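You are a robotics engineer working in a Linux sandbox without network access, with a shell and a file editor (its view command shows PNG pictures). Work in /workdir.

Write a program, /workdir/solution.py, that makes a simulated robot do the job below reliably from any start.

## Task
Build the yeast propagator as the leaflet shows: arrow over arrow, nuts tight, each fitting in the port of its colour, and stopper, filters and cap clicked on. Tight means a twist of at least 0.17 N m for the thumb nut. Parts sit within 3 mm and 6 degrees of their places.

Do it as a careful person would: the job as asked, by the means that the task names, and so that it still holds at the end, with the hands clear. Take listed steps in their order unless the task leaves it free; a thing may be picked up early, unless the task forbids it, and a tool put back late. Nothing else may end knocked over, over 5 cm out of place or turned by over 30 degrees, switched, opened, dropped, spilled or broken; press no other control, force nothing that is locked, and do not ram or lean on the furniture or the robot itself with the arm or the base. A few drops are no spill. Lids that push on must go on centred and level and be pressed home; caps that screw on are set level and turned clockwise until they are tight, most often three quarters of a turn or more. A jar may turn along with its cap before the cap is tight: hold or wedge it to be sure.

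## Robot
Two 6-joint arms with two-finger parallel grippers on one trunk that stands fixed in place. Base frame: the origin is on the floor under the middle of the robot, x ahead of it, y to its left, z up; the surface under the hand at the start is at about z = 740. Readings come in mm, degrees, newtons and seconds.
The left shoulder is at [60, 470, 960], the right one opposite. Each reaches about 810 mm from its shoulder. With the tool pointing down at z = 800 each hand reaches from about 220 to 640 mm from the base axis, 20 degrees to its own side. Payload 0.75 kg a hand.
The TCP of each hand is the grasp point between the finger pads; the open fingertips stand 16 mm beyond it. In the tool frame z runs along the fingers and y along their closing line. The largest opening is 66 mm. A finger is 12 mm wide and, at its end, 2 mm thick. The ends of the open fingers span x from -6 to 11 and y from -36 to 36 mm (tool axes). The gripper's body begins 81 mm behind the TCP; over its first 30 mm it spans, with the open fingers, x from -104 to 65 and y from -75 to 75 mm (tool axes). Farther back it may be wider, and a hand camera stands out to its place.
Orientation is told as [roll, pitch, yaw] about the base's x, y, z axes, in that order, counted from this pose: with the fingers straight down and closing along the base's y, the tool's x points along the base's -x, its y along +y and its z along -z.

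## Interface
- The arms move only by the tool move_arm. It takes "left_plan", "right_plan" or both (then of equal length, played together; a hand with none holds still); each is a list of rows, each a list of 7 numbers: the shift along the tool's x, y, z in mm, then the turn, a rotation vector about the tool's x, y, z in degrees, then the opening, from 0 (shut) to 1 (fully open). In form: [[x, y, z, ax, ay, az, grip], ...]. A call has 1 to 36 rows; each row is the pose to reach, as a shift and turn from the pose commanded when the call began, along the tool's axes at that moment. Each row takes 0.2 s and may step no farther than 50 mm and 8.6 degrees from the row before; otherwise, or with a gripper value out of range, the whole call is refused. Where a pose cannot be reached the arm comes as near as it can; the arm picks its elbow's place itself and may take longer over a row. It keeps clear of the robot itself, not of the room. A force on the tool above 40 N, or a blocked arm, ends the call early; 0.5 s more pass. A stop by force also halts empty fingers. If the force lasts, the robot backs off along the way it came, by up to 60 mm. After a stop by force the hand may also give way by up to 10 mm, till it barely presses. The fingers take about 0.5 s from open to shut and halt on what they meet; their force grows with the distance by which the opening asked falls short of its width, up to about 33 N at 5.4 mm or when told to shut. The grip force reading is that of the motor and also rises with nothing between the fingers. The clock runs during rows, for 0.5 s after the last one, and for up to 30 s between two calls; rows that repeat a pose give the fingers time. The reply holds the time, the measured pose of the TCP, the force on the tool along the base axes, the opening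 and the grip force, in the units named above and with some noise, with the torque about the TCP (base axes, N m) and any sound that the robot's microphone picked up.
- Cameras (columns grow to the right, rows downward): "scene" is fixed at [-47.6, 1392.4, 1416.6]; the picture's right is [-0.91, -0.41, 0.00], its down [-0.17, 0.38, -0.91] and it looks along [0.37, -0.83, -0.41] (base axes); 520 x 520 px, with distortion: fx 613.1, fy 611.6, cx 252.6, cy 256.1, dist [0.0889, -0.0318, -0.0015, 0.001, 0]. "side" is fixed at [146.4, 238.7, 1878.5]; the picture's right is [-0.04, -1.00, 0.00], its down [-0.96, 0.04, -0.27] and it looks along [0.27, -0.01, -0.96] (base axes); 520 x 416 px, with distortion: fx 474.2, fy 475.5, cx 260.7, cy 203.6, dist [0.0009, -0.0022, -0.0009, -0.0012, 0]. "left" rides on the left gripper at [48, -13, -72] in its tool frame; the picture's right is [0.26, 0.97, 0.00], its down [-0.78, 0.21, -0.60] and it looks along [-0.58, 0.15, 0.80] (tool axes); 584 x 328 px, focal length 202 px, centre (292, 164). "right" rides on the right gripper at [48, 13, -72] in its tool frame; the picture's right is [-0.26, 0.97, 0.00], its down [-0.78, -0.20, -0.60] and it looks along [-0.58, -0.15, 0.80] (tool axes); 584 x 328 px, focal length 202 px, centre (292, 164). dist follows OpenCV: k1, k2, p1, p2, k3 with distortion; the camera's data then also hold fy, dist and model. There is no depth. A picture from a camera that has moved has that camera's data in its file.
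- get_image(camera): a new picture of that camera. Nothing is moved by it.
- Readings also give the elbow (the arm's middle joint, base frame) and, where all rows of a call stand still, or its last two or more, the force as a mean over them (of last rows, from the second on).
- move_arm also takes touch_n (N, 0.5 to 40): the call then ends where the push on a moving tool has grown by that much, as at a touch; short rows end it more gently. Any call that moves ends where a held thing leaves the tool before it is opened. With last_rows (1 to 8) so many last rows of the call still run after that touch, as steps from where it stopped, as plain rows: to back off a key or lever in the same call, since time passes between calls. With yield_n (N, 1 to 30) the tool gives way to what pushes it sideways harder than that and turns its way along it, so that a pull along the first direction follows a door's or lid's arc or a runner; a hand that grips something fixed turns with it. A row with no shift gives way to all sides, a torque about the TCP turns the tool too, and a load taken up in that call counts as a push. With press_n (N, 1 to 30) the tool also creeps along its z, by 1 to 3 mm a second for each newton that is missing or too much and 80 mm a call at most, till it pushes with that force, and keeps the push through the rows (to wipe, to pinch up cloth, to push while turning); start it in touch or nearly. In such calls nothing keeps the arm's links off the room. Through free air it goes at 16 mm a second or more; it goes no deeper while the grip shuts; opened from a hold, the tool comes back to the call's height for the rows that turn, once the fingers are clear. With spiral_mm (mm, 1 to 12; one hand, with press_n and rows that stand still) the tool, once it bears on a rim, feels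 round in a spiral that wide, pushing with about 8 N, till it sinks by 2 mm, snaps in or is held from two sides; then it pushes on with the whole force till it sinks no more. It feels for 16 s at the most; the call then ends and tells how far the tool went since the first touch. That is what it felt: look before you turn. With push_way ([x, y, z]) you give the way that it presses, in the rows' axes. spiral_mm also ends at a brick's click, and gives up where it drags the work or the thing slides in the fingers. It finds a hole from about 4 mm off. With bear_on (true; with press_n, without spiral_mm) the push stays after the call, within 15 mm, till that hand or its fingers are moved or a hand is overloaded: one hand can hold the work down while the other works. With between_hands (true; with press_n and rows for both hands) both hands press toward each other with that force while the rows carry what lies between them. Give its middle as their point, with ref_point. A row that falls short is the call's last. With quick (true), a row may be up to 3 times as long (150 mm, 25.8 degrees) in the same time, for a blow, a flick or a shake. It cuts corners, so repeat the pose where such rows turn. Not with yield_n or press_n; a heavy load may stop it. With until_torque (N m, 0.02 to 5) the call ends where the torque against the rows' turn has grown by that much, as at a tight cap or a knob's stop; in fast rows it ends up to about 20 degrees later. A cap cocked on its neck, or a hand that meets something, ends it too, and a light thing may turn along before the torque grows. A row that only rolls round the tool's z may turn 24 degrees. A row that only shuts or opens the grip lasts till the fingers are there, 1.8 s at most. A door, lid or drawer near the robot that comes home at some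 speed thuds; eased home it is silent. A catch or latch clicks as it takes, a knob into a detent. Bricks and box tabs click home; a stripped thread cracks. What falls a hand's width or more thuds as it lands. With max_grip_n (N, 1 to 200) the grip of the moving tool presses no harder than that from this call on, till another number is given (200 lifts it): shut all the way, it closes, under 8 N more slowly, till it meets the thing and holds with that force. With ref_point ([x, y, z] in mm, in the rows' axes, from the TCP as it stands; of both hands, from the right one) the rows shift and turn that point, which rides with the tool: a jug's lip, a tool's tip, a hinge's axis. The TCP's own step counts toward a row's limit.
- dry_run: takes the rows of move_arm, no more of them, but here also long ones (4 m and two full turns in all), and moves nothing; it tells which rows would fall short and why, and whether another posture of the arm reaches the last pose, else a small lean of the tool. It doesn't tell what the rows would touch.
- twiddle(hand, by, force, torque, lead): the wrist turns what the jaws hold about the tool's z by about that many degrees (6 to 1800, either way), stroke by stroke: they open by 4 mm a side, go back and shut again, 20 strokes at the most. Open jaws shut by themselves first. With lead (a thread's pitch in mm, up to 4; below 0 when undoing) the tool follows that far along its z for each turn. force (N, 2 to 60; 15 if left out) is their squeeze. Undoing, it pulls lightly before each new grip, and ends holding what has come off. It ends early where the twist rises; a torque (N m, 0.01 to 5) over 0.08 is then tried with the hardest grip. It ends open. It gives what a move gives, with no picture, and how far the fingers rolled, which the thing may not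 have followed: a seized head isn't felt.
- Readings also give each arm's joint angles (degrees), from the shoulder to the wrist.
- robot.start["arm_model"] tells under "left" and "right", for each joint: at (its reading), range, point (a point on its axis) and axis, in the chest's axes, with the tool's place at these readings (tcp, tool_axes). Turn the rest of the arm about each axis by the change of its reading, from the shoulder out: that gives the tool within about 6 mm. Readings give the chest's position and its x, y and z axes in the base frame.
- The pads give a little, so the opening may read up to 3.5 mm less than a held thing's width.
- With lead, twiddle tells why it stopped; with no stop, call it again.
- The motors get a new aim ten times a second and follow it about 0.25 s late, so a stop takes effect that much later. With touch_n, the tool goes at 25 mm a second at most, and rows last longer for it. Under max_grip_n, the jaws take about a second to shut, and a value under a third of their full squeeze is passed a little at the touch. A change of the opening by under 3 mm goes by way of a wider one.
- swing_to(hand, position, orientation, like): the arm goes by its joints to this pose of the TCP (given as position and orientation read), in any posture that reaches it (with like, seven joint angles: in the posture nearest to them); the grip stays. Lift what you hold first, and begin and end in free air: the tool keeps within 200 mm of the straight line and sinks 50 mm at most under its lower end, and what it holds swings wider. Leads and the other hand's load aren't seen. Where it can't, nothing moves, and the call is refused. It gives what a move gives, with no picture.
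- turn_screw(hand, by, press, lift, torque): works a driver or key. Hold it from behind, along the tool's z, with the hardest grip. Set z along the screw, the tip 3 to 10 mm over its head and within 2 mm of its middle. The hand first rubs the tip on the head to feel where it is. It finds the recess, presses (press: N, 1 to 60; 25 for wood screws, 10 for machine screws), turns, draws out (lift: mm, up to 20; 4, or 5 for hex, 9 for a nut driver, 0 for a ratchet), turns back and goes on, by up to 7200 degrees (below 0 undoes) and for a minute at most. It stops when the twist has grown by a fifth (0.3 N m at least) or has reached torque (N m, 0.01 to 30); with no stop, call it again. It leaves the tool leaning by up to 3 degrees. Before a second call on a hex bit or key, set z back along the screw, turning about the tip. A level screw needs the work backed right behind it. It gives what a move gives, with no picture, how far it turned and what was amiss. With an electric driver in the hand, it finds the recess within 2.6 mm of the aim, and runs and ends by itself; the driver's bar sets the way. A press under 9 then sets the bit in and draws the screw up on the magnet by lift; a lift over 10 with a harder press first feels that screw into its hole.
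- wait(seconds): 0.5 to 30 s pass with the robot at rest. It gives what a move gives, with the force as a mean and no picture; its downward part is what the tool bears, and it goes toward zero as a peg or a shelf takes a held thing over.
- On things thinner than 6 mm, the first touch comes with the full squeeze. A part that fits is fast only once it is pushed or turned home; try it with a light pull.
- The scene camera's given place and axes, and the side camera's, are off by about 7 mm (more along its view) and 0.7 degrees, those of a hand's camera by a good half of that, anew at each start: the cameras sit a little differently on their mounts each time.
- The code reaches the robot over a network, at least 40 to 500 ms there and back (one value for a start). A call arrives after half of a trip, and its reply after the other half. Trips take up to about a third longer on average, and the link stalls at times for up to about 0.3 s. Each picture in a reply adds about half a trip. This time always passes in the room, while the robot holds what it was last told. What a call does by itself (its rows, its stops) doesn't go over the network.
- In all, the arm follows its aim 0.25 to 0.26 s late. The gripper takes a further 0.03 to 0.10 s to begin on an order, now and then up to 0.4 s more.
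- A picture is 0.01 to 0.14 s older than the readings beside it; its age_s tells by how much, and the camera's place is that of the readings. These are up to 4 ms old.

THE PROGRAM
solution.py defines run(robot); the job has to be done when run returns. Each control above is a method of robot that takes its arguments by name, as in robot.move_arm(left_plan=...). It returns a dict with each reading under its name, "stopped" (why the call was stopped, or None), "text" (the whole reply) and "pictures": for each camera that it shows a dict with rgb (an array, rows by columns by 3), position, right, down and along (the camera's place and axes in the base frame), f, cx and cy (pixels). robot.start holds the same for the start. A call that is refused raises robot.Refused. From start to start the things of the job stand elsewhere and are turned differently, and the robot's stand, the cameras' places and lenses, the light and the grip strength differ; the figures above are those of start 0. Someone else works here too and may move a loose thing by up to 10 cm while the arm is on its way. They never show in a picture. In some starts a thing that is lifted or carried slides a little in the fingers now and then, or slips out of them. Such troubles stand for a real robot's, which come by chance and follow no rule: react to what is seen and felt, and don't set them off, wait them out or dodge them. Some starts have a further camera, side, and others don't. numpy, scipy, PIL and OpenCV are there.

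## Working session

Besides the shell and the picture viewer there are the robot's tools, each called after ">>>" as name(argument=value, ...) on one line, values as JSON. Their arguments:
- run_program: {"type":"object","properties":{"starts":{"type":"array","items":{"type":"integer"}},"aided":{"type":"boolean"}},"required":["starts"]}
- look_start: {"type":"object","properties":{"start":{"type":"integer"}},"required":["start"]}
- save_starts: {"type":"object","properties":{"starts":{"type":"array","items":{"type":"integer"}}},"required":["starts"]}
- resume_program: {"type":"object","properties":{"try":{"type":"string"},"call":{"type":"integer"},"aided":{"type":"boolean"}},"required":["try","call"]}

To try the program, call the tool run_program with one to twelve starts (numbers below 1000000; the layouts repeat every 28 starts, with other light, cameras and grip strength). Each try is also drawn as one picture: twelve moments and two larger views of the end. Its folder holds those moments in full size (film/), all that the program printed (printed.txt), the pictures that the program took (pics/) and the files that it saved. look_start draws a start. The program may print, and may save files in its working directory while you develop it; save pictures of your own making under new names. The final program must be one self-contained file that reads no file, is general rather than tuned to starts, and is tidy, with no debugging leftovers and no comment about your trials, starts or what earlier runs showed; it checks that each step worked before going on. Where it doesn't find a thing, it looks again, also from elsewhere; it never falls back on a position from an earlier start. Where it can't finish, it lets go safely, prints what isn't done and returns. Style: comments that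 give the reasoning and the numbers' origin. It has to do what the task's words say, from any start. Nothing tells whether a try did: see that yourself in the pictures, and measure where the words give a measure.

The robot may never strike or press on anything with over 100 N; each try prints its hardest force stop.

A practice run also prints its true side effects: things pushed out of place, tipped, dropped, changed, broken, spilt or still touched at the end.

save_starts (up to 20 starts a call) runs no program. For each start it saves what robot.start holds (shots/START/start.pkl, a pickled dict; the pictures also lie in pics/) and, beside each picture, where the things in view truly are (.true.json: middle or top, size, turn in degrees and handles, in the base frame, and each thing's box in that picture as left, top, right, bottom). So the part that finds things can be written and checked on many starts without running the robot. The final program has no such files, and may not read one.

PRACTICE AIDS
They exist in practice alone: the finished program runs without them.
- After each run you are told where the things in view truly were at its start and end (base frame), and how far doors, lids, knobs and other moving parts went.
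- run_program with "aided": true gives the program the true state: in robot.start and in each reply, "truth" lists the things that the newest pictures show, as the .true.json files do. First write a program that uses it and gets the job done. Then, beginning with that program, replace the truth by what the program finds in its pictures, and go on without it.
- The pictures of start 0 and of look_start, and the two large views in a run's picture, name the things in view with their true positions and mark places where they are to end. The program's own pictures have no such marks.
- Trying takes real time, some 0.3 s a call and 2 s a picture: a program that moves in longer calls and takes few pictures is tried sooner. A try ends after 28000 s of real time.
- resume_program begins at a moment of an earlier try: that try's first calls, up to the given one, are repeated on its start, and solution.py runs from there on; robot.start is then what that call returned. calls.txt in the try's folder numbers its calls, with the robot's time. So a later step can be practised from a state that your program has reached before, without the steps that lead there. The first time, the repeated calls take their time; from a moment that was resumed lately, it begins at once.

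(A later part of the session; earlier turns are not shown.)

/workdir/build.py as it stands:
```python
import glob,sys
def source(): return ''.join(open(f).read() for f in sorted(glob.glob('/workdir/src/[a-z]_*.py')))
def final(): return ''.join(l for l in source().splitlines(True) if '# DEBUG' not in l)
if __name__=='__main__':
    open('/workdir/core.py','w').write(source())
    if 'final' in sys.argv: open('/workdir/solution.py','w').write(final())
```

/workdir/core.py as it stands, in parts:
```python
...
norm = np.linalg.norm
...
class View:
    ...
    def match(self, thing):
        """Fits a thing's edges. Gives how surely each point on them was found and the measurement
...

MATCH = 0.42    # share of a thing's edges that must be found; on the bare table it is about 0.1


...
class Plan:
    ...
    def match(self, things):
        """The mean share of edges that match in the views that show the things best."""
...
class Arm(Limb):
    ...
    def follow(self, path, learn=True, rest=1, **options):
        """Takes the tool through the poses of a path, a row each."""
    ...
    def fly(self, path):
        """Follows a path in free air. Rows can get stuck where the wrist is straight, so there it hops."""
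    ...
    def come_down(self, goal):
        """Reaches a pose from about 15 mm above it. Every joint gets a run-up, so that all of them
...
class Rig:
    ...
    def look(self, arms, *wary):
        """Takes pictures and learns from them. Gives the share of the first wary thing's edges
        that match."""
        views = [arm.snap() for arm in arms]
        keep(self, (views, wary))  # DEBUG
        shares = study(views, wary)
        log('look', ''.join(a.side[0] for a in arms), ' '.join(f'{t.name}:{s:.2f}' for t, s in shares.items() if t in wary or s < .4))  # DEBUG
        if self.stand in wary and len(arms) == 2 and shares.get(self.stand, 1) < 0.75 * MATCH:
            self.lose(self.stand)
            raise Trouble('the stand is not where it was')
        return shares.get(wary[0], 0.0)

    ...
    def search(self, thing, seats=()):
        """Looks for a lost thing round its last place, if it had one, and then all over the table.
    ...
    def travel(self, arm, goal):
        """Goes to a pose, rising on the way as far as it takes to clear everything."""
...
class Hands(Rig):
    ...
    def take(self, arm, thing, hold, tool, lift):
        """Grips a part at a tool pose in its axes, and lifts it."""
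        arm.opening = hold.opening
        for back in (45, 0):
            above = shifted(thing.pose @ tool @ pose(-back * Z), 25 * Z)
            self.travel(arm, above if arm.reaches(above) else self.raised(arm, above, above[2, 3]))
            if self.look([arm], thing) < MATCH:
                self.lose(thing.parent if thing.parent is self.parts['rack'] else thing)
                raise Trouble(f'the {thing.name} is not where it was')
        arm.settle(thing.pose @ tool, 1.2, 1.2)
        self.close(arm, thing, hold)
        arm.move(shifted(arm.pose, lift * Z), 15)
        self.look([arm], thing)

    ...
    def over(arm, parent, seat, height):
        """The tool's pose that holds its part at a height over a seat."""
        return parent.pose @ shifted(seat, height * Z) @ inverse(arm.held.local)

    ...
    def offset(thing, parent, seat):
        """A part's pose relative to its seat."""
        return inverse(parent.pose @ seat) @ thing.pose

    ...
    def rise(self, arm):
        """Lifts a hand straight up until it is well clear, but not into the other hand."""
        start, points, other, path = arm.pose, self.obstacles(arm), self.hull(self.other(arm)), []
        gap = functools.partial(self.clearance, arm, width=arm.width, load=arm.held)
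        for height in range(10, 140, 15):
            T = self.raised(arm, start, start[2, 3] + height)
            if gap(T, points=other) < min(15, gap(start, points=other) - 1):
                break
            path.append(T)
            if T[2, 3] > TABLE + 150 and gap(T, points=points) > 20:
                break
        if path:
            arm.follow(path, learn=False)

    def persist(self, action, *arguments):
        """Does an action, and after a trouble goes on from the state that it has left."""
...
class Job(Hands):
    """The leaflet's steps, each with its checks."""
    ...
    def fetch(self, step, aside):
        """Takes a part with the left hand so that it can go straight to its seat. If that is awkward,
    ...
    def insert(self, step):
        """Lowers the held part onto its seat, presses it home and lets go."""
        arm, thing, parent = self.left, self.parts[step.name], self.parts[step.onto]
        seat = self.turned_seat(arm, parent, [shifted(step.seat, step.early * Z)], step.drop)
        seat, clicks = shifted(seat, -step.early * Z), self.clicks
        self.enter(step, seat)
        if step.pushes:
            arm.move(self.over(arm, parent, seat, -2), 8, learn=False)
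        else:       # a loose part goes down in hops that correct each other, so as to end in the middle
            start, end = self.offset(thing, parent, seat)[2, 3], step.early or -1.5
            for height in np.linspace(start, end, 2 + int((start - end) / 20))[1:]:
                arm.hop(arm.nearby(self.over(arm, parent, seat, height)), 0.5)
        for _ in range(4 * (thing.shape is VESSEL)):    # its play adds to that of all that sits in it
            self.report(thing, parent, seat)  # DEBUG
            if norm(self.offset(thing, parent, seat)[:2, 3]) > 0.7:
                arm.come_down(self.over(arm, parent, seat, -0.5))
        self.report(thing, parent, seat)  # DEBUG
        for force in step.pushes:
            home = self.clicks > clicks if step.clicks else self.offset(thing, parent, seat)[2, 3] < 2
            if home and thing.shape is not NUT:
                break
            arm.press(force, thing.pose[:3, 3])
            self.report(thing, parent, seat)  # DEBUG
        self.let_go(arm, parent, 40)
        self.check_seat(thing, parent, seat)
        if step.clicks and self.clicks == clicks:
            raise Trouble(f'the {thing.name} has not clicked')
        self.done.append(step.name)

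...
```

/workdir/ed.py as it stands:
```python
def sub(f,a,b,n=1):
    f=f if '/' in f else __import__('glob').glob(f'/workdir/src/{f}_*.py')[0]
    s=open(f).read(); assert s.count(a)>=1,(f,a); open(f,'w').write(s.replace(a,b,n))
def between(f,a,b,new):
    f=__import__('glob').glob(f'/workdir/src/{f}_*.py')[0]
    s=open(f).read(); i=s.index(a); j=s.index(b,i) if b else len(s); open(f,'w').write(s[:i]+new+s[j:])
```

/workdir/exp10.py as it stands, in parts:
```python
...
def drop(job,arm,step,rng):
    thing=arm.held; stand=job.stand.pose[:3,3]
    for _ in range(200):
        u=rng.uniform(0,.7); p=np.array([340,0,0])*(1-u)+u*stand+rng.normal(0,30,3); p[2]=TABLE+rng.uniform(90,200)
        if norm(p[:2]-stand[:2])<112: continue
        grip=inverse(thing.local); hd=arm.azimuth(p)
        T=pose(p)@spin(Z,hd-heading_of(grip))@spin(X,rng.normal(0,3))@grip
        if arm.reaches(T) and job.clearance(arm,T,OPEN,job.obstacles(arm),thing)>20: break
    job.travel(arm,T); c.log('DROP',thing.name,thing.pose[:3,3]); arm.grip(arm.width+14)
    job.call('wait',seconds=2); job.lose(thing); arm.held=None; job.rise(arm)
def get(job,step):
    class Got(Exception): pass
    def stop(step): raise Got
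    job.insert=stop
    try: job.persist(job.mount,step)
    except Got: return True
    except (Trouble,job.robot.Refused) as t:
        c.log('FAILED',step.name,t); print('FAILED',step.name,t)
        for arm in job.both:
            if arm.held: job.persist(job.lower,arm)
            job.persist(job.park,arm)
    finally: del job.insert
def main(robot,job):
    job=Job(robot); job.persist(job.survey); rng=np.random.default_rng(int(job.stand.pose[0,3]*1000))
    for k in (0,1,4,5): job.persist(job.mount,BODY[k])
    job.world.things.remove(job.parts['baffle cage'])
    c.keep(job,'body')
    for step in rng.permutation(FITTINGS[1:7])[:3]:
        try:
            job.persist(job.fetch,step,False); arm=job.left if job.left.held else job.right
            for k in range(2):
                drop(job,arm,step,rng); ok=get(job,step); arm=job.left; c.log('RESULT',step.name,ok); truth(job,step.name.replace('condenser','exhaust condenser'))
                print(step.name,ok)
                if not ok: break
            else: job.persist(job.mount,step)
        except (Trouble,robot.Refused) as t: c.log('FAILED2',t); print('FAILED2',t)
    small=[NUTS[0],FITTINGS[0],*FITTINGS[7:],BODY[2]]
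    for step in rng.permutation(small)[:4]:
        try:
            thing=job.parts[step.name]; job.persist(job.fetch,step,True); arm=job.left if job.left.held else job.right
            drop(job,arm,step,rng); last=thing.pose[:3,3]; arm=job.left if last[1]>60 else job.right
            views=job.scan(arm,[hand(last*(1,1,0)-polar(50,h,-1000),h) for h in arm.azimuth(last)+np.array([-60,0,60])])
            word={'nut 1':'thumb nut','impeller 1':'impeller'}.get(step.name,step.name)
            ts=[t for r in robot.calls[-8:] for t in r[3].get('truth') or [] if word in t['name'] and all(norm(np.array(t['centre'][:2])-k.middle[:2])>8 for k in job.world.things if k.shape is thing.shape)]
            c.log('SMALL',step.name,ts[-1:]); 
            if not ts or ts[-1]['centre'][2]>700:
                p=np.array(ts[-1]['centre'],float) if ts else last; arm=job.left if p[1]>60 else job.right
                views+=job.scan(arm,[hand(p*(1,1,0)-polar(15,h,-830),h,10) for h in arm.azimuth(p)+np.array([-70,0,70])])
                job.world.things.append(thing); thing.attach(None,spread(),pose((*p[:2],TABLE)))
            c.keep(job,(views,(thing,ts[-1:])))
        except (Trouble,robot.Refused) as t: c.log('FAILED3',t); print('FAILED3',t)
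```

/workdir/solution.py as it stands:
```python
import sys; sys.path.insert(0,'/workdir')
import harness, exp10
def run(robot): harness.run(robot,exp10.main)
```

```bash
cd /workdir && cat > e_4.py <<'E'
from ed import *
sub('c',"""MATCH = 0.42    # share of a thing's edges that must be found; on the bare table it is about 0.1
""","""# Shares of a thing's edges: from MATCH on a fit is trusted, and under ABSENT the thing is not there.
# On the bare table about 0.1 of them seem to match.
MATCH, ABSENT = 0.42, 0.3
""")
sub('g',"< 0.75 * MATCH:","< ABSENT:")
sub('h',"if self.look([arm], thing) < MATCH:","if self.look([arm], thing) < ABSENT:")
sub('h',"arm.follow(path, learn=False)","arm.fly(path)")
sub('i',"""            if norm(self.offset(thing, parent, seat)[:2, 3]) > 0.7:
                arm.come_down(self.over(arm, parent, seat, -0.5))
""","""            off = self.offset(thing, parent, seat)[:3, 3]
            if norm(off[:2]) > 0.7:
                arm.come_down(self.over(arm, parent, seat, off[2] - 0.5))
""")
sub('/workdir/exp10.py',"    job.insert=stop\n","    old=Job.insert; Job.insert=stop\n")
sub('/workdir/exp10.py',"def stop(step)","def stop(job,step)")
sub('/workdir/exp10.py',"finally: del job.insert","finally: Job.insert=old")
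sub('/workdir/exp10.py',"def main(","""def first(job,step,aside):
    thing=job.parts[step.name]
    lost=[t for t in (thing.parent,thing) if isinstance(t,Thing) and t not in job.world.things]
    if lost: job.search(lost[0])
    job.fetch(step,aside)
def main(""")
sub('/workdir/exp10.py',"job.persist(job.fetch,step,False)","job.persist(first,job,step,False)")
sub('/workdir/exp10.py',"job.persist(job.fetch,step,True)","job.persist(first,job,step,True)")
sub('/workdir/exp10.py',"arm.held=None; job.rise(arm)","arm.held=None; job.persist(job.rise,arm)")
sub('/workdir/exp10.py',"job.travel(arm,T); c.log","job.persist(job.travel,arm,T); c.log")
sub('/workdir/exp10.py',"                print(step.name,ok)\n","")
E
python e_4.py && python build.py && python -c "import exp10"
```

```text
(no output)
```

>>> run_program(starts=[52,53,54,55,56,57,58,59,60,62], aided=true)

```text
start 52: the program ran to its end; ended at 1458 s after 799 calls; force stops 0; side effects: none; picture: runs/044_start52/film.png
truly, at the start (base frame, mm): propagator stand middle [526.0, 242.0, 821.0], turned -91.0 degrees; culture vessel middle [334.0, 337.0, 792.0], turned -87.0 degrees; baffle cage middle [338.0, 159.0, 782.0], turned -86.0 degrees; impeller middle [303.0, 14.0, 754.0], turned -114.0 degrees; impeller middle [304.0, -136.0, 754.0], turned -116.0 degrees; vessel gasket middle [340.0, 610.0, 746.0], turned -104.0 degrees; head plate middle [557.0, 538.0, 754.0], turned -90.0 degrees; acidity probe middle [600.0, 17.0, 820.0], turned -98.0 degrees; oxygen probe middle [594.0, -28.0, 820.0], turned -98.0 degrees; temperature probe middle [587.0, -74.0, 820.0], turned -98.0 degrees; air pipe middle [581.0, -119.0, 815.0], turned -98.0 degrees; sample pipe middle [574.0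, -165.0, 815.0], turned -98.0 degrees; exhaust condenser middle [567.0, -211.0, 867.0], turned -98.0 degrees; thumb nut middle [377.0, 3.0, 752.0], turned 22.0 degrees; thumb nut middle [386.0, -51.0, 752.0], turned 39.0 degrees; thumb nut middle [380.0, -130.0, 752.0], turned 21.0 degrees
truly, at the end (base frame, mm): propagator stand middle [526.0, 243.0, 821.0], turned -92.0 degrees; culture vessel middle [526.0, 242.0, 826.0], turned -98.0 degrees; baffle cage middle [526.0, 240.0, 821.0], turned -92.0 degrees; impeller middle [405.0, 134.0, 754.0], turned -134.0 degrees; impeller middle [304.0, -136.0, 754.0], turned -116.0 degrees; vessel gasket middle [526.0, 242.0, 877.0], turned -166.0 degrees; head plate middle [526.0, 242.0, 897.0], turned -92.0 degrees; acidity probe middle [357.0, 364.0, 748.0], turned 133.0 degrees; oxygen probe middle [594.0, -28.0, 820.0], turned -98.0 degrees; temperature probe middle [587.0, -74.0, 820.0], turned -98.0 degrees; air pipe middle [527.0, 285.0, 864.0], turned -54.0 degrees; sample pipe middle [492.0, 57.0, 747.0], turned 17.0 degrees; exhaust condenser middle [567.0, -210.0, 867.0], turned -98.0 degrees; thumb nut middle [359.0, -78.0, 752.0], turned -157.0 degrees; thumb nut middle [384.0, -54.0, 752.0], turned 34.0 degrees; thumb nut middle [380.0, -130.0, 752.0], turned 21.0 degrees
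neither hand gets at the sample pipe; trying again
neither hand gets at the sample pipe; trying again
neither hand gets at the sample pipe; trying again
neither hand gets at the sample pipe; trying again
neither hand gets at the sample pipe; trying again
FAILED sample pipe neither hand gets at the sample pipe
the fingers closed to 0.0 mm on the acidity probe; trying again
the fingers closed to 0.0 mm on the acidity probe; trying again
the fingers closed to 0.2 mm on the acidity probe; trying again
the fingers closed to 0.3 mm on the acidity probe; trying again
the fingers closed to 0.0 mm on the acidity probe; trying again
FAILED acidity probe the fingers closed to 0.2 mm on the acidity probe
the fingers closed to 10.3 mm on the cap; trying again
the fingers closed to 10.4 mm on the cap; trying again
the fingers closed to 10.5 mm on the cap; trying again
the fingers closed to 10.5 mm on the cap; trying again
the fingers closed to 10.6 mm on the cap; trying again
FAILED3 the fingers closed to 10.5 mm on the cap
the air filter is not where it was; trying again
the air filter is not where it was; trying again
the fingers closed to 33.4 mm on the air filter; trying again
the fingers closed to 33.7 mm on the air filter; trying again
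the fingers closed to 33.4 mm on the air filter; trying again
FAILED3 the fingers closed to 33.6 mm on the air filter
the exhaust filter is not where it was; trying again
neither hand gets at the exhaust filter; trying again
neither hand gets at the exhaust filter; trying again
neither hand gets at the exhaust filter; trying again
neither hand gets at the exhaust filter; trying again
FAILED3 neither hand gets at the exhaust filter

start 53: the program ran to its end; ended at 1353 s after 849 calls; force stops 0; side effects: yp nut1 on the floor; picture: runs/044_start53/film.png
truly, at the start (base frame, mm): propagator stand middle [490.0, 150.0, 821.0], turned -90.0 degrees; culture vessel middle [335.0, 351.0, 792.0], turned -90.0 degrees; baffle cage middle [356.0, -26.0, 782.0], turned -95.0 degrees; impeller middle [336.0, -156.0, 754.0], turned -90.0 degrees; impeller middle [315.0, -244.0, 754.0], turned -110.0 degrees; vessel gasket middle [344.0, 530.0, 746.0], turned -93.0 degrees; head plate middle [542.0, 479.0, 754.0], turned -95.0 degrees; acidity probe middle [590.0, -55.0, 820.0], turned -78.0 degrees; oxygen probe middle [600.0, -100.0, 820.0], turned -78.0 degrees; temperature probe middle [609.0, -145.0, 820.0], turned -78.0 degrees; air pipe middle [618.0, -190.0, 815.0], turned -78.0 degrees; sample pipe middle [628.0, -235.0, 815.0], turned -78.0 degrees; exhaust condenser middle [637.0, -280.0, 867.0], turned -78.0 degrees; thumb nut middle [424.0, -141.0, 752.0], turned 1.0 degrees; thumb nut middle [399.0, -203.0, 752.0], turned -4.0 degrees; thumb nut middle [487.0, -289.0, 752.0], turned -6.0 degrees
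truly, at the end (base frame, mm): propagator stand middle [490.0, 150.0, 821.0], turned -90.0 degrees; culture vessel middle [491.0, 150.0, 826.0], turned -109.0 degrees; baffle cage middle [491.0, 149.0, 821.0], turned -90.0 degrees; impeller middle [388.0, -42.0, 756.0], turned 174.0 degrees; impeller middle [315.0, -244.0, 754.0], turned -110.0 degrees; vessel gasket middle [491.0, 150.0, 877.0], turned -153.0 degrees; head plate middle [490.0, 150.0, 897.0], turned -90.0 degrees; acidity probe middle [590.0, -55.0, 820.0], turned -78.0 degrees; oxygen probe middle [600.0, -100.0, 820.0], turned -78.0 degrees; temperature probe middle [609.0, -145.0, 820.0], turned -78.0 degrees; air pipe middle [291.0, -9.0, 747.0], turned 72.0 degrees; sample pipe middle [453.0, 129.0, 864.0], turned -87.0 degrees; exhaust condenser middle [490.0, 151.0, 930.0], turned 136.0 degrees; thumb nut middle [424.0, -141.0, 752.0], turned 1.0 degrees; thumb nut middle [276.0, -49.0, 12.0], turned -8.0 degrees; thumb nut middle [487.0, -289.0, 752.0], turned -6.0 degrees
the gasket is not where it was; trying again
the air pipe is not where it was; trying again
the left arm was stopped: out of reach; trying again
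the left arm was stopped: out of reach; trying again
the left arm was stopped: out of reach; trying again
the left arm was stopped: out of reach; trying again
FAILED air pipe the left arm was stopped: out of reach
the air filter is not where it was; trying again

start 54: the program ran to its end; ended at 876 s after 488 calls; force stops 0; side effects: none; picture: runs/044_start54/film.png
truly, at the start (base frame, mm): propagator stand middle [530.0, 141.0, 821.0], turned -82.0 degrees; culture vessel middle [331.0, 211.0, 792.0], turned -90.0 degrees; baffle cage middle [327.0, -7.0, 782.0], turned -90.0 degrees; impeller middle [301.0, -124.0, 754.0], turned -67.0 degrees; impeller middle [283.0, -229.0, 754.0], turned -88.0 degrees; vessel gasket middle [327.0, 448.0, 746.0], turned -95.0 degrees; head plate middle [553.0, 405.0, 754.0], turned -96.0 degrees; acidity probe middle [679.0, -50.0, 820.0], turned -112.0 degrees; oxygen probe middle [662.0, -93.0, 820.0], turned -112.0 degrees; temperature probe middle [645.0, -135.0, 820.0], turned -112.0 degrees; air pipe middle [628.0, -178.0, 815.0], turned -112.0 degrees; sample pipe middle [611.0, -221.0, 815.0], turned -112.0 degrees; exhaust condenser middle [594.0, -264.0, 867.0], turned -112.0 degrees; thumb nut middle [378.0, -114.0, 752.0], turned 3.0 degrees; thumb nut middle [514.0, -166.0, 752.0], turned -26.0 degrees; thumb nut middle [400.0, -229.0, 752.0], turned -35.0 degrees
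truly, at the end (base frame, mm): propagator stand middle [530.0, 141.0, 821.0], turned -82.0 degrees; culture vessel middle [531.0, 140.0, 826.0], turned -113.0 degrees; baffle cage middle [531.0, 140.0, 821.0], turned -82.0 degrees; impeller middle [307.0, -129.0, 754.0], turned -62.0 degrees; impeller middle [283.0, -229.0, 754.0], turned -88.0 degrees; vessel gasket middle [531.0, 140.0, 877.0], turned -147.0 degrees; head plate middle [531.0, 140.0, 897.0], turned -82.0 degrees; acidity probe middle [679.0, -50.0, 820.0], turned -112.0 degrees; oxygen probe middle [437.0, -7.0, 748.0], turned 118.0 degrees; temperature probe middle [645.0, -135.0, 820.0], turned -112.0 degrees; air pipe middle [628.0, -178.0, 815.0], turned -112.0 degrees; sample pipe middle [301.0, -95.0, 747.0], turned 155.0 degrees; exhaust condenser middle [386.0, 77.0, 753.0], turned -38.0 degrees; thumb nut middle [378.0, -114.0, 752.0], turned 3.0 degrees; thumb nut middle [514.0, -166.0, 752.0], turned -26.0 degrees; thumb nut middle [400.0, -229.0, 752.0], turned -35.0 degrees
neither hand gets at the oxygen probe; trying again
neither hand gets at the oxygen probe; trying again
neither hand gets at the oxygen probe; trying again
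neither hand gets at the oxygen probe; trying again
neither hand gets at the oxygen probe; trying again
FAILED oxygen probe neither hand gets at the oxygen probe
neither hand gets at the sample pipe; trying again
neither hand gets at the sample pipe; trying again
neither hand gets at the sample pipe; trying again
neither hand gets at the sample pipe; trying again
neither hand gets at the sample pipe; trying again
FAILED sample pipe neither hand gets at the sample pipe
neither hand gets at the condenser; trying again
neither hand gets at the condenser; trying again
neither hand gets at the condenser; trying again
neither hand gets at the condenser; trying again
neither hand gets at the condenser; trying again
FAILED condenser neither hand gets at the condenser

start 55: the program ran to its end; ended at 1665 s after 841 calls; force stops 0; side effects: yp white on the floor; picture: runs/044_start55/film.png
truly, at the start (base frame, mm): propagator stand middle [490.0, 150.0, 821.0], turned -90.0 degrees; culture vessel middle [328.0, 360.0, 792.0], turned -91.0 degrees; baffle cage middle [317.0, 36.0, 782.0], turned -89.0 degrees; impeller middle [314.0, -147.0, 754.0], turned -111.0 degrees; impeller middle [285.0, -239.0, 754.0], turned -86.0 degrees; vessel gasket middle [337.0, 543.0, 746.0], turned -88.0 degrees; head plate middle [546.0, 451.0, 754.0], turned -95.0 degrees; acidity probe middle [652.0, -63.0, 820.0], turned -99.0 degrees; oxygen probe middle [644.0, -108.0, 820.0], turned -99.0 degrees; temperature probe middle [636.0, -154.0, 820.0], turned -99.0 degrees; air pipe middle [629.0, -199.0, 815.0], turned -99.0 degrees; sample pipe middle [621.0, -244.0, 815.0], turned -99.0 degrees; exhaust condenser middle [614.0, -290.0, 867.0], turned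 -99.0 degrees; thumb nut middle [297.0, -60.0, 752.0], turned 3.0 degrees; thumb nut middle [412.0, -153.0, 752.0], turned -20.0 degrees; thumb nut middle [347.0, -267.0, 752.0], turned 6.0 degrees
truly, at the end (base frame, mm): propagator stand middle [490.0, 150.0, 821.0], turned -90.0 degrees; culture vessel middle [490.0, 151.0, 826.0], turned -113.0 degrees; baffle cage middle [491.0, 149.0, 821.0], turned -90.0 degrees; impeller middle [369.0, -21.0, 754.0], turned -125.0 degrees; impeller middle [285.0, -239.0, 754.0], turned -86.0 degrees; vessel gasket middle [490.0, 150.0, 877.0], turned -148.0 degrees; head plate middle [491.0, 149.0, 897.0], turned -90.0 degrees; acidity probe middle [652.0, -63.0, 820.0], turned -99.0 degrees; oxygen probe middle [644.0, -108.0, 820.0], turned -99.0 degrees; temperature probe middle [116.0, 140.0, 54.0], turned 41.0 degrees; air pipe middle [395.0, 127.0, 7.0], turned 169.0 degrees; sample pipe middle [621.0, -244.0, 815.0], turned -99.0 degrees; exhaust condenser middle [440.0, -2.0, 753.0], turned 98.0 degrees; thumb nut middle [324.0, -20.0, 752.0], turned -171.0 degrees; thumb nut middle [412.0, -153.0, 752.0], turned -20.0 degrees; thumb nut middle [347.0, -267.0, 752.0], turned 6.0 degrees
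the gasket is not where it was; trying again
the temperature probe is nowhere to be seen; trying again
the temperature probe is nowhere to be seen; trying again
the temperature probe is nowhere to be seen; trying again
the temperature probe is nowhere to be seen; trying again
the temperature probe is nowhere to be seen; trying again
FAILED temperature probe the temperature probe is nowhere to be seen
neither hand gets at the condenser; trying again
neither hand gets at the condenser; trying again
neither hand gets at the condenser; trying again
neither hand gets at the condenser; trying again
neither hand gets at the condenser; trying again
FAILED condenser neither hand gets at the condenser
the air pipe is nowhere to be seen; trying again
the air pipe is nowhere to be seen; trying again
neither hand gets at the air pipe; trying again
neither hand gets at the air pipe; trying again
neither hand gets at the air pipe; trying again
FAILED air pipe neither hand gets at the air pipe

start 56: the program ran to its end; ended at 2452 s after 1095 calls; force stops 0; side effects: yp plug is still touched; picture: runs/044_start56/film.png
truly, at the start (base frame, mm): propagator stand middle [506.0, 259.0, 821.0], turned -90.0 degrees; culture vessel middle [353.0, 445.0, 792.0], turned -90.0 degrees; baffle cage middle [323.0, 101.0, 782.0], turned -88.0 degrees; impeller middle [338.0, -29.0, 754.0], turned -86.0 degrees; impeller middle [332.0, -107.0, 754.0], turned -102.0 degrees; vessel gasket middle [344.0, 644.0, 746.0], turned -73.0 degrees; head plate middle [559.0, 513.0, 754.0], turned -85.0 degrees; acidity probe middle [573.0, 93.0, 820.0], turned -77.0 degrees; oxygen probe middle [584.0, 48.0, 820.0], turned -77.0 degrees; temperature probe middle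 [594.0, 3.0, 820.0], turned -77.0 degrees; air pipe middle [604.0, -42.0, 815.0], turned -77.0 degrees; sample pipe middle [615.0, -87.0, 815.0], turned -77.0 degrees; exhaust condenser middle [625.0, -131.0, 867.0], turned -77.0 degrees; thumb nut middle [422.0, 12.0, 752.0], turned 7.0 degrees; thumb nut middle [422.0, -76.0, 752.0], turned -9.0 degrees; thumb nut middle [501.0, -220.0, 752.0], turned 8.0 degrees
truly, at the end (base frame, mm): propagator stand middle [506.0, 259.0, 821.0], turned -90.0 degrees; culture vessel middle [507.0, 260.0, 826.0], turned -120.0 degrees; baffle cage middle [506.0, 260.0, 821.0], turned -90.0 degrees; impeller middle [317.0, -7.0, 754.0], turned -42.0 degrees; impeller middle [330.0, -111.0, 754.0], turned -89.0 degrees; vessel gasket middle [507.0, 259.0, 877.0], turned -132.0 degrees; head plate middle [506.0, 259.0, 897.0], turned -90.0 degrees; acidity probe middle [543.0, 280.0, 869.0], turned 112.0 degrees; oxygen probe middle [584.0, 48.0, 820.0], turned -77.0 degrees; temperature probe middle [405.0, 16.0, 748.0], turned -172.0 degrees; air pipe middle [604.0, -42.0, 815.0], turned -77.0 degrees; sample pipe middle [168.0, -38.0, 53.0], turned -37.0 degrees; exhaust condenser middle [625.0, -131.0, 867.0], turned -77.0 degrees; thumb nut middle [427.0, 13.0, 752.0], turned 2.0 degrees; thumb nut middle [422.0, -76.0, 752.0], turned -9.0 degrees; thumb nut middle [501.0, -220.0, 752.0], turned 8.0 degrees
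the sample pipe is nowhere to be seen; trying again
the sample pipe is nowhere to be seen; trying again
the sample pipe is nowhere to be seen; trying again
the sample pipe is nowhere to be seen; trying again
the sample pipe is nowhere to be seen; trying again
FAILED sample pipe the sample pipe is nowhere to be seen
the temperature probe is nowhere to be seen; trying again
the temperature probe is nowhere to be seen; trying again
the temperature probe is nowhere to be seen; trying again
the temperature probe is nowhere to be seen; trying again
the temperature probe is nowhere to be seen; trying again
FAILED temperature probe the temperature probe is nowhere to be seen
the impeller 1 is not where it was; trying again
the cap is not where it was; trying again

start 57: the program ran to its end; ended at 2710 s after 1244 calls; force stops 0; side effects: yp yellow on the floor; picture: runs/044_start57/film.png
truly, at the start (base frame, mm): propagator stand middle [532.0, 326.0, 821.0], turned -86.0 degrees; culture vessel middle [370.0, 542.0, 792.0], turned -95.0 degrees; baffle cage middle [330.0, 179.0, 782.0], turned -79.0 degrees; impeller middle [316.0, 64.0, 754.0], turned -91.0 degrees; impeller middle [308.0, -6.0, 754.0], turned -91.0 degrees; vessel gasket middle [372.0, 726.0, 746.0], turned -85.0 degrees; head plate middle [559.0, 592.0, 754.0], turned -91.0 degrees; acidity probe middle [630.0, 150.0, 820.0], turned -100.0 degrees; oxygen probe middle [622.0, 105.0, 820.0], turned -100.0 degrees; temperature probe middle [613.0, 59.0, 820.0], turned -100.0 degrees; air pipe middle [605.0, 14.0, 815.0], turned -100.0 degrees; sample pipe middle [597.0, -31.0, 815.0], turned -100.0 degrees; exhaust condenser middle [588.0, -76.0, 867.0], turned -100.0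 degrees; thumb nut middle [397.0, 54.0, 752.0], turned 1.0 degrees; thumb nut middle [509.0, 38.0, 752.0], turned -10.0 degrees; thumb nut middle [352.0, -68.0, 752.0], turned 24.0 degrees
truly, at the end (base frame, mm): propagator stand middle [532.0, 326.0, 821.0], turned -86.0 degrees; culture vessel middle [533.0, 326.0, 826.0], turned -122.0 degrees; baffle cage middle [533.0, 326.0, 821.0], turned -87.0 degrees; impeller middle [317.0, 69.0, 754.0], turned -71.0 degrees; impeller middle [309.0, -10.0, 754.0], turned -91.0 degrees; vessel gasket middle [533.0, 326.0, 877.0], turned -142.0 degrees; head plate middle [533.0, 326.0, 897.0], turned -87.0 degrees; acidity probe middle [630.0, 150.0, 820.0], turned -100.0 degrees; oxygen probe middle [266.0, 28.0, 748.0], turned 99.0 degrees; temperature probe middle [613.0, 59.0, 820.0], turned -100.0 degrees; air pipe middle [306.0, 20.0, 747.0], turned -75.0 degrees; sample pipe middle [313.0, 33.0, 7.0], turned -107.0 degrees; exhaust condenser middle [588.0, -76.0, 867.0], turned -100.0 degrees; thumb nut middle [397.0, 54.0, 752.0], turned 1.0 degrees; thumb nut middle [308.0, 325.0, 752.0], turned 74.0 degrees; thumb nut middle [352.0, -68.0, 752.0], turned 24.0 degrees
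the sample pipe is nowhere to be seen; trying again
the sample pipe is nowhere to be seen; trying again
the sample pipe is nowhere to be seen; trying again
the sample pipe is nowhere to be seen; trying again
the sample pipe is nowhere to be seen; trying again
FAILED sample pipe the sample pipe is nowhere to be seen
the oxygen probe is nowhere to be seen; trying again
the oxygen probe is nowhere to be seen; trying again
the oxygen probe is nowhere to be seen; trying again
the oxygen probe is nowhere to be seen; trying again
the oxygen probe is nowhere to be seen; trying again
FAILED oxygen probe the oxygen probe is nowhere to be seen
the air pipe is nowhere to be seen; trying again
the left arm was stopped: out of reach; trying again
the left arm was stopped: out of reach; trying again
the left arm was stopped: out of reach; trying again
the left arm was stopped: out of reach; trying again
FAILED air pipe the left arm was stopped: out of reach
the nut 1 is not where it was; trying again

start 58: the program ran to its end; ended at 1777 s after 902 calls; force stops 0; side effects: none; picture: runs/044_start58/film.png
truly, at the start (base frame, mm): propagator stand middle [524.0, 157.0, 821.0], turned -88.0 degrees; culture vessel middle [342.0, 353.0, 792.0], turned -88.0 degrees; baffle cage middle [314.0, 64.0, 782.0], turned -91.0 degrees; impeller middle [329.0, -150.0, 754.0], turned -124.0 degrees; impeller middle [315.0, -254.0, 754.0], turned -78.0 degrees; vessel gasket middle [331.0, 564.0, 746.0], turned -83.0 degrees; head plate middle [552.0, 470.0, 754.0], turned -86.0 degrees; acidity probe middle [606.0, -65.0, 820.0], turned -71.0 degrees; oxygen probe middle [621.0, -109.0, 820.0], turned -71.0 degrees; temperature probe middle [636.0, -152.0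, 820.0], turned -71.0 degrees; air pipe middle [650.0, -196.0, 815.0], turned -71.0 degrees; sample pipe middle [665.0, -239.0, 815.0], turned -71.0 degrees; exhaust condenser middle [680.0, -283.0, 867.0], turned -71.0 degrees; thumb nut middle [280.0, -58.0, 752.0], turned -1.0 degrees; thumb nut middle [342.0, -58.0, 752.0], turned -21.0 degrees; thumb nut middle [414.0, -185.0, 752.0], turned 22.0 degrees
truly, at the end (base frame, mm): propagator stand middle [524.0, 157.0, 821.0], turned -88.0 degrees; culture vessel middle [525.0, 157.0, 826.0], turned -86.0 degrees; baffle cage middle [526.0, 157.0, 821.0], turned -89.0 degrees; impeller middle [338.0, 18.0, 754.0], turned -120.0 degrees; impeller middle [315.0, -254.0, 754.0], turned -78.0 degrees; vessel gasket middle [524.0, 157.0, 877.0], turned -131.0 degrees; head plate middle [525.0, 156.0, 897.0], turned -88.0 degrees; acidity probe middle [606.0, -65.0, 820.0], turned -71.0 degrees; oxygen probe middle [621.0, -109.0, 820.0], turned -71.0 degrees; temperature probe middle [636.0, -152.0, 820.0], turned -71.0 degrees; air pipe middle [363.0, 58.0, 747.0], turned -122.0 degrees; sample pipe middle [488.0, 133.0, 864.0], turned -114.0 degrees; exhaust condenser middle [437.0, -136.0, 753.0], turned -43.0 degrees; thumb nut middle [277.0, -58.0, 752.0], turned -1.0 degrees; thumb nut middle [301.0, -58.0, 752.0], turned -92.0 degrees; thumb nut middle [414.0, -187.0, 752.0], turned 21.0 degrees
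the right arm was stopped: out of reach; trying again
the right arm was stopped: out of reach; trying again
the right arm was stopped: out of reach; trying again
the right arm was stopped: out of reach; trying again
the right arm was stopped: out of reach; trying again
FAILED air pipe the right arm was stopped: out of reach
the condenser is not where it was; trying again
the condenser is nowhere to be seen; trying again
the condenser is nowhere to be seen; trying again
the condenser is nowhere to be seen; trying again
the condenser is nowhere to be seen; trying again
FAILED condenser the condenser is nowhere to be seen
the air filter is not where it was; trying again

start 59: the program ran to its end; ended at 1005 s after 544 calls; force stops 0; side effects: none; picture: runs/044_start59/film.png
truly, at the start (base frame, mm): propagator stand middle [526.0, 255.0, 821.0], turned -90.0 degrees; culture vessel middle [354.0, 458.0, 792.0], turned -95.0 degrees; baffle cage middle [316.0, 182.0, 782.0], turned -91.0 degrees; impeller middle [402.0, 47.0, 754.0], turned -61.0 degrees; impeller middle [308.0, -56.0, 754.0], turned -92.0 degrees; vessel gasket middle [343.0, 645.0, 746.0], turned -84.0 degrees; head plate middle [554.0, 522.0, 754.0], turned -89.0 degrees; acidity probe middle [551.0, 26.0, 820.0], turned -60.0 degrees; oxygen probe middle [574.0, -14.0, 820.0], turned -60.0 degrees; temperature probe middle [596.0, -54.0, 820.0], turned -60.0 degrees; air pipe middle [619.0, -94.0, 815.0], turned -60.0 degrees; sample pipe middle [642.0, -134.0, 815.0], turned -60.0 degrees; exhaust condenser middle [664.0, -175.0, 867.0], turned -60.0 degrees; thumb nut middle [293.0, 84.0, 752.0], turned 31.0 degrees; thumb nut middle [430.0, -59.0, 752.0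], turned 7.0 degrees; thumb nut middle [400.0, -197.0, 752.0], turned 11.0 degrees
truly, at the end (base frame, mm): propagator stand middle [526.0, 255.0, 821.0], turned -90.0 degrees; culture vessel middle [526.0, 255.0, 826.0], turned -124.0 degrees; baffle cage middle [526.0, 254.0, 821.0], turned -90.0 degrees; impeller middle [429.0, 72.0, 754.0], turned -64.0 degrees; impeller middle [308.0, -56.0, 754.0], turned -92.0 degrees; vessel gasket middle [526.0, 255.0, 877.0], turned -135.0 degrees; head plate middle [526.0, 255.0, 897.0], turned -90.0 degrees; acidity probe middle [511.0, 132.0, 771.0], turned 150.0 degrees; oxygen probe middle [574.0, -14.0, 820.0], turned -60.0 degrees; temperature probe middle [596.0, -54.0, 820.0], turned -60.0 degrees; air pipe middle [527.0, 298.0, 864.0], turned 113.0 degrees; sample pipe middle [388.0, 133.0, 747.0], turned -140.0 degrees; exhaust condenser middle [664.0, -175.0, 867.0], turned -60.0 degrees; thumb nut middle [373.0, 25.0, 752.0], turned 37.0 degrees; thumb nut middle [430.0, -59.0, 752.0], turned 7.0 degrees; thumb nut middle [400.0, -197.0, 752.0], turned 11.0 degrees
neither hand gets at the sample pipe; trying again
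neither hand gets at the sample pipe; trying again
neither hand gets at the sample pipe; trying again
neither hand gets at the sample pipe; trying again
neither hand gets at the sample pipe; trying again
FAILED sample pipe neither hand gets at the sample pipe
neither hand gets at the acidity probe; trying again
neither hand gets at the acidity probe; trying again
neither hand gets at the acidity probe; trying again
neither hand gets at the acidity probe; trying again
neither hand gets at the acidity probe; trying again
FAILED acidity probe neither hand gets at the acidity probe

start 60: the program ran to its end; ended at 1862 s after 932 calls; force stops 0; side effects: none; picture: runs/044_start60/film.png
truly, at the start (base frame, mm): propagator stand middle [490.0, 250.0, 821.0], turned -90.0 degrees; culture vessel middle [347.0, 458.0, 792.0], turned -85.0 degrees; baffle cage middle [347.0, 80.0, 782.0], turned -90.0 degrees; impeller middle [298.0, -30.0, 754.0], turned -113.0 degrees; impeller middle [280.0, -135.0, 754.0], turned -90.0 degrees; vessel gasket middle [341.0, 664.0, 746.0], turned -85.0 degrees; head plate middle [537.0, 556.0, 754.0], turned -91.0 degrees; acidity probe middle [564.0, 88.0, 820.0], turned -86.0 degrees; oxygen probe middle [568.0, 42.0, 820.0], turned -86.0 degrees; temperature probe middle [571.0, -4.0, 820.0], turned -86.0 degrees; air pipe middle [575.0, -50.0, 815.0], turned -86.0 degrees; sample pipe middle [578.0, -96.0, 815.0], turned -86.0 degrees; exhaust condenser middle [582.0, -141.0, 867.0], turned -86.0 degrees; thumb nut middle [394.0, -45.0, 752.0], turned -2.0 degrees; thumb nut middle [337.0, -105.0, 752.0], turned 23.0 degrees; thumb nut middle [396.0, -135.0, 752.0], turned -29.0 degrees
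truly, at the end (base frame, mm): propagator stand middle [490.0, 250.0, 821.0], turned -90.0 degrees; culture vessel middle [490.0, 249.0, 826.0], turned -115.0 degrees; baffle cage middle [491.0, 248.0, 821.0], turned -90.0 degrees; impeller middle [298.0, -30.0, 754.0], turned -113.0 degrees; impeller middle [329.0, 19.0, 754.0], turned -69.0 degrees; vessel gasket middle [491.0, 249.0, 877.0], turned -156.0 degrees; head plate middle [490.0, 249.0, 897.0], turned -90.0 degrees; acidity probe middle [564.0, 88.0, 820.0], turned -86.0 degrees; oxygen probe middle [303.0, 110.0, 748.0], turned -123.0 degrees; temperature probe middle [375.0, 69.0, 748.0], turned -71.0 degrees; air pipe middle [575.0, -50.0, 815.0], turned -86.0 degrees; sample pipe middle [578.0, -96.0, 815.0], turned -86.0 degrees; exhaust condenser middle [491.0, 249.0, 930.0], turned 163.0 degrees; thumb nut middle [472.0, 51.0, 752.0], turned 18.0 degrees; thumb nut middle [337.0, -105.0, 752.0], turned 23.0 degrees; thumb nut middle [396.0, -135.0, 752.0], turned -29.0 degrees
the left arm was stopped: out of reach; trying again
the left arm was stopped: out of reach; trying again
the left arm was stopped: out of reach; trying again
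the left arm was stopped: out of reach; trying again
the left arm was stopped: out of reach; trying again
FAILED oxygen probe the left arm was stopped: out of reach
the temperature probe is nowhere to be seen; trying again
the temperature probe is nowhere to be seen; trying again
the temperature probe is nowhere to be seen; trying again
the temperature probe is nowhere to be seen; trying again
the temperature probe is nowhere to be seen; trying again
FAILED temperature probe the temperature probe is nowhere to be seen
the air filter is not where it was; trying again
the air filter is nowhere to be seen; trying again

start 62: the program ran to its end; ended at 1497 s after 806 calls; force stops 0; side effects: none; picture: runs/044_start62/film.png
truly, at the start (base frame, mm): propagator stand middle [537.0, 240.0, 821.0], turned -89.0 degrees; culture vessel middle [351.0, 445.0, 792.0], turned -97.0 degrees; baffle cage middle [353.0, 87.0, 782.0], turned -90.0 degrees; impeller middle [287.0, -39.0, 754.0], turned -84.0 degrees; impeller middle [302.0, -148.0, 754.0], turned -55.0 degrees; vessel gasket middle [357.0, 640.0, 746.0], turned -91.0 degrees; head plate middle [544.0, 549.0, 754.0], turned -87.0 degrees; acidity probe middle [561.0, 73.0, 820.0], turned -73.0 degrees; oxygen probe middle [575.0, 29.0, 820.0], turned -73.0 degrees; temperature probe middle [589.0, -15.0, 820.0], turned -73.0 degrees; air pipe middle [603.0, -59.0, 815.0], turned -73.0 degrees; sample pipe middle [616.0, -102.0, 815.0], turned -73.0 degrees; exhaust condenser middle [630.0, -146.0, 867.0], turned -73.0 degrees; thumb nut middle [386.0, -23.0, 752.0], turned 14.0 degrees; thumb nut middle [409.0, -90.0, 752.0], turned 6.0 degrees; thumb nut middle [490.0, -186.0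, 752.0], turned 7.0 degrees
truly, at the end (base frame, mm): propagator stand middle [537.0, 240.0, 821.0], turned -89.0 degrees; culture vessel middle [536.0, 241.0, 826.0], turned -125.0 degrees; baffle cage middle [537.0, 239.0, 821.0], turned -89.0 degrees; impeller middle [287.0, -39.0, 754.0], turned -84.0 degrees; impeller middle [302.0, -148.0, 754.0], turned -55.0 degrees; vessel gasket middle [536.0, 240.0, 877.0], turned -120.0 degrees; head plate middle [537.0, 241.0, 897.0], turned -89.0 degrees; acidity probe middle [562.0, 73.0, 820.0], turned -73.0 degrees; oxygen probe middle [472.0, 81.0, 748.0], turned 113.0 degrees; temperature probe middle [359.0, 121.0, 748.0], turned -128.0 degrees; air pipe middle [603.0, -58.0, 815.0], turned -73.0 degrees; sample pipe middle [617.0, -102.0, 815.0], turned -73.0 degrees; exhaust condenser middle [509.0, 127.0, 753.0], turned -89.0 degrees; thumb nut middle [386.0, -23.0, 752.0], turned 14.0 degrees; thumb nut middle [409.0, -90.0, 752.0], turned 6.0 degrees; thumb nut middle [297.0, 81.0, 752.0], turned 129.0 degrees
neither hand gets at the oxygen probe; trying again
neither hand gets at the oxygen probe; trying again
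neither hand gets at the oxygen probe; trying again
neither hand gets at the oxygen probe; trying again
neither hand gets at the oxygen probe; trying again
FAILED oxygen probe neither hand gets at the oxygen probe
the temperature probe is nowhere to be seen; trying again
the temperature probe is nowhere to be seen; trying again
the temperature probe is nowhere to be seen; trying again
the temperature probe is nowhere to be seen; trying again
the temperature probe is nowhere to be seen; trying again
FAILED temperature probe the temperature probe is nowhere to be seen
neither hand gets at the condenser; trying again
neither hand gets at the condenser; trying again
neither hand gets at the condenser; trying again
neither hand gets at the condenser; trying again
neither hand gets at the condenser; trying again
FAILED condenser neither hand gets at the condenser
the air filter is not where it was; trying again
the air filter is not where it was; trying again
the fingers closed to 22.2 mm on the air filter; trying again
the air filter is not where it was; trying again
the air filter is not where it was; trying again
FAILED3 the air filter is not where it was
```

```bash
cd /workdir; ls; wc -l src/*.py final_042.py; ls runs | tail -30
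```

```text
__pycache__
arm1.pkl
arm1.py
ba1.pkl
ba1.py
base.py
blobs0.py
build.py
cal.py
cl.py
core.py
dv.py
e1.py
e2.py
e_1.py
e_2.py
e_3.py
e_4.py
ed.py
ef.py
exp1.py
exp10.py
exp2.py
exp3.py
exp4.py
exp5.py
exp6.py
exp7.py
exp8.py
exp9.py
final_042.py
harness.py
jd.py
kin.py
lay.py
lg
mont.py
pics
plan.py
prep.pkl
prof.py
res.sh
runs
shots
show.py
slide.py
solution.py
src
src_old1
src_old2
src_old3
src_old4
start0
sumr.py
t1.py
t10.py
t11.py
t12.py
t13.py
t14.py
t15.py
t16.py
t17.py
t2.py
t20.py
t21.py
t22.py
t3.py
t30.py
t31.py
t32.py
t33.py
t34.py
t4.py
t40.py
t41.py
t42.py
t43.py
t44.py
t45.py
t5.py
t6.py
t7.py
t8.py
t9.py
tipv.py
tools.py
tube.py
tune.py
v
whole.py
   129 src/a_geometry.py
   154 src/b_shapes.py
   323 src/c_estimate.py
    62 src/d_eye.py
   321 src/e_find.py
   218 src/f_arm.py
   221 src/g_rig.py
   265 src/h_hands.py
   337 src/i_job.py
  1959 final_042.py
  3989 total
042_start68
042_start69
042_start70
042_start71
042_start72
042_start73
042_start78
042_start85
043_start52
043_start53
043_start54
043_start55
043_start56
043_start57
043_start58
043_start59
043_start60
043_start61
043_start62
043_start63
044_start52
044_start53
044_start54
044_start55
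044_start56
044_start57
044_start58
044_start59
044_start60
044_start62
```

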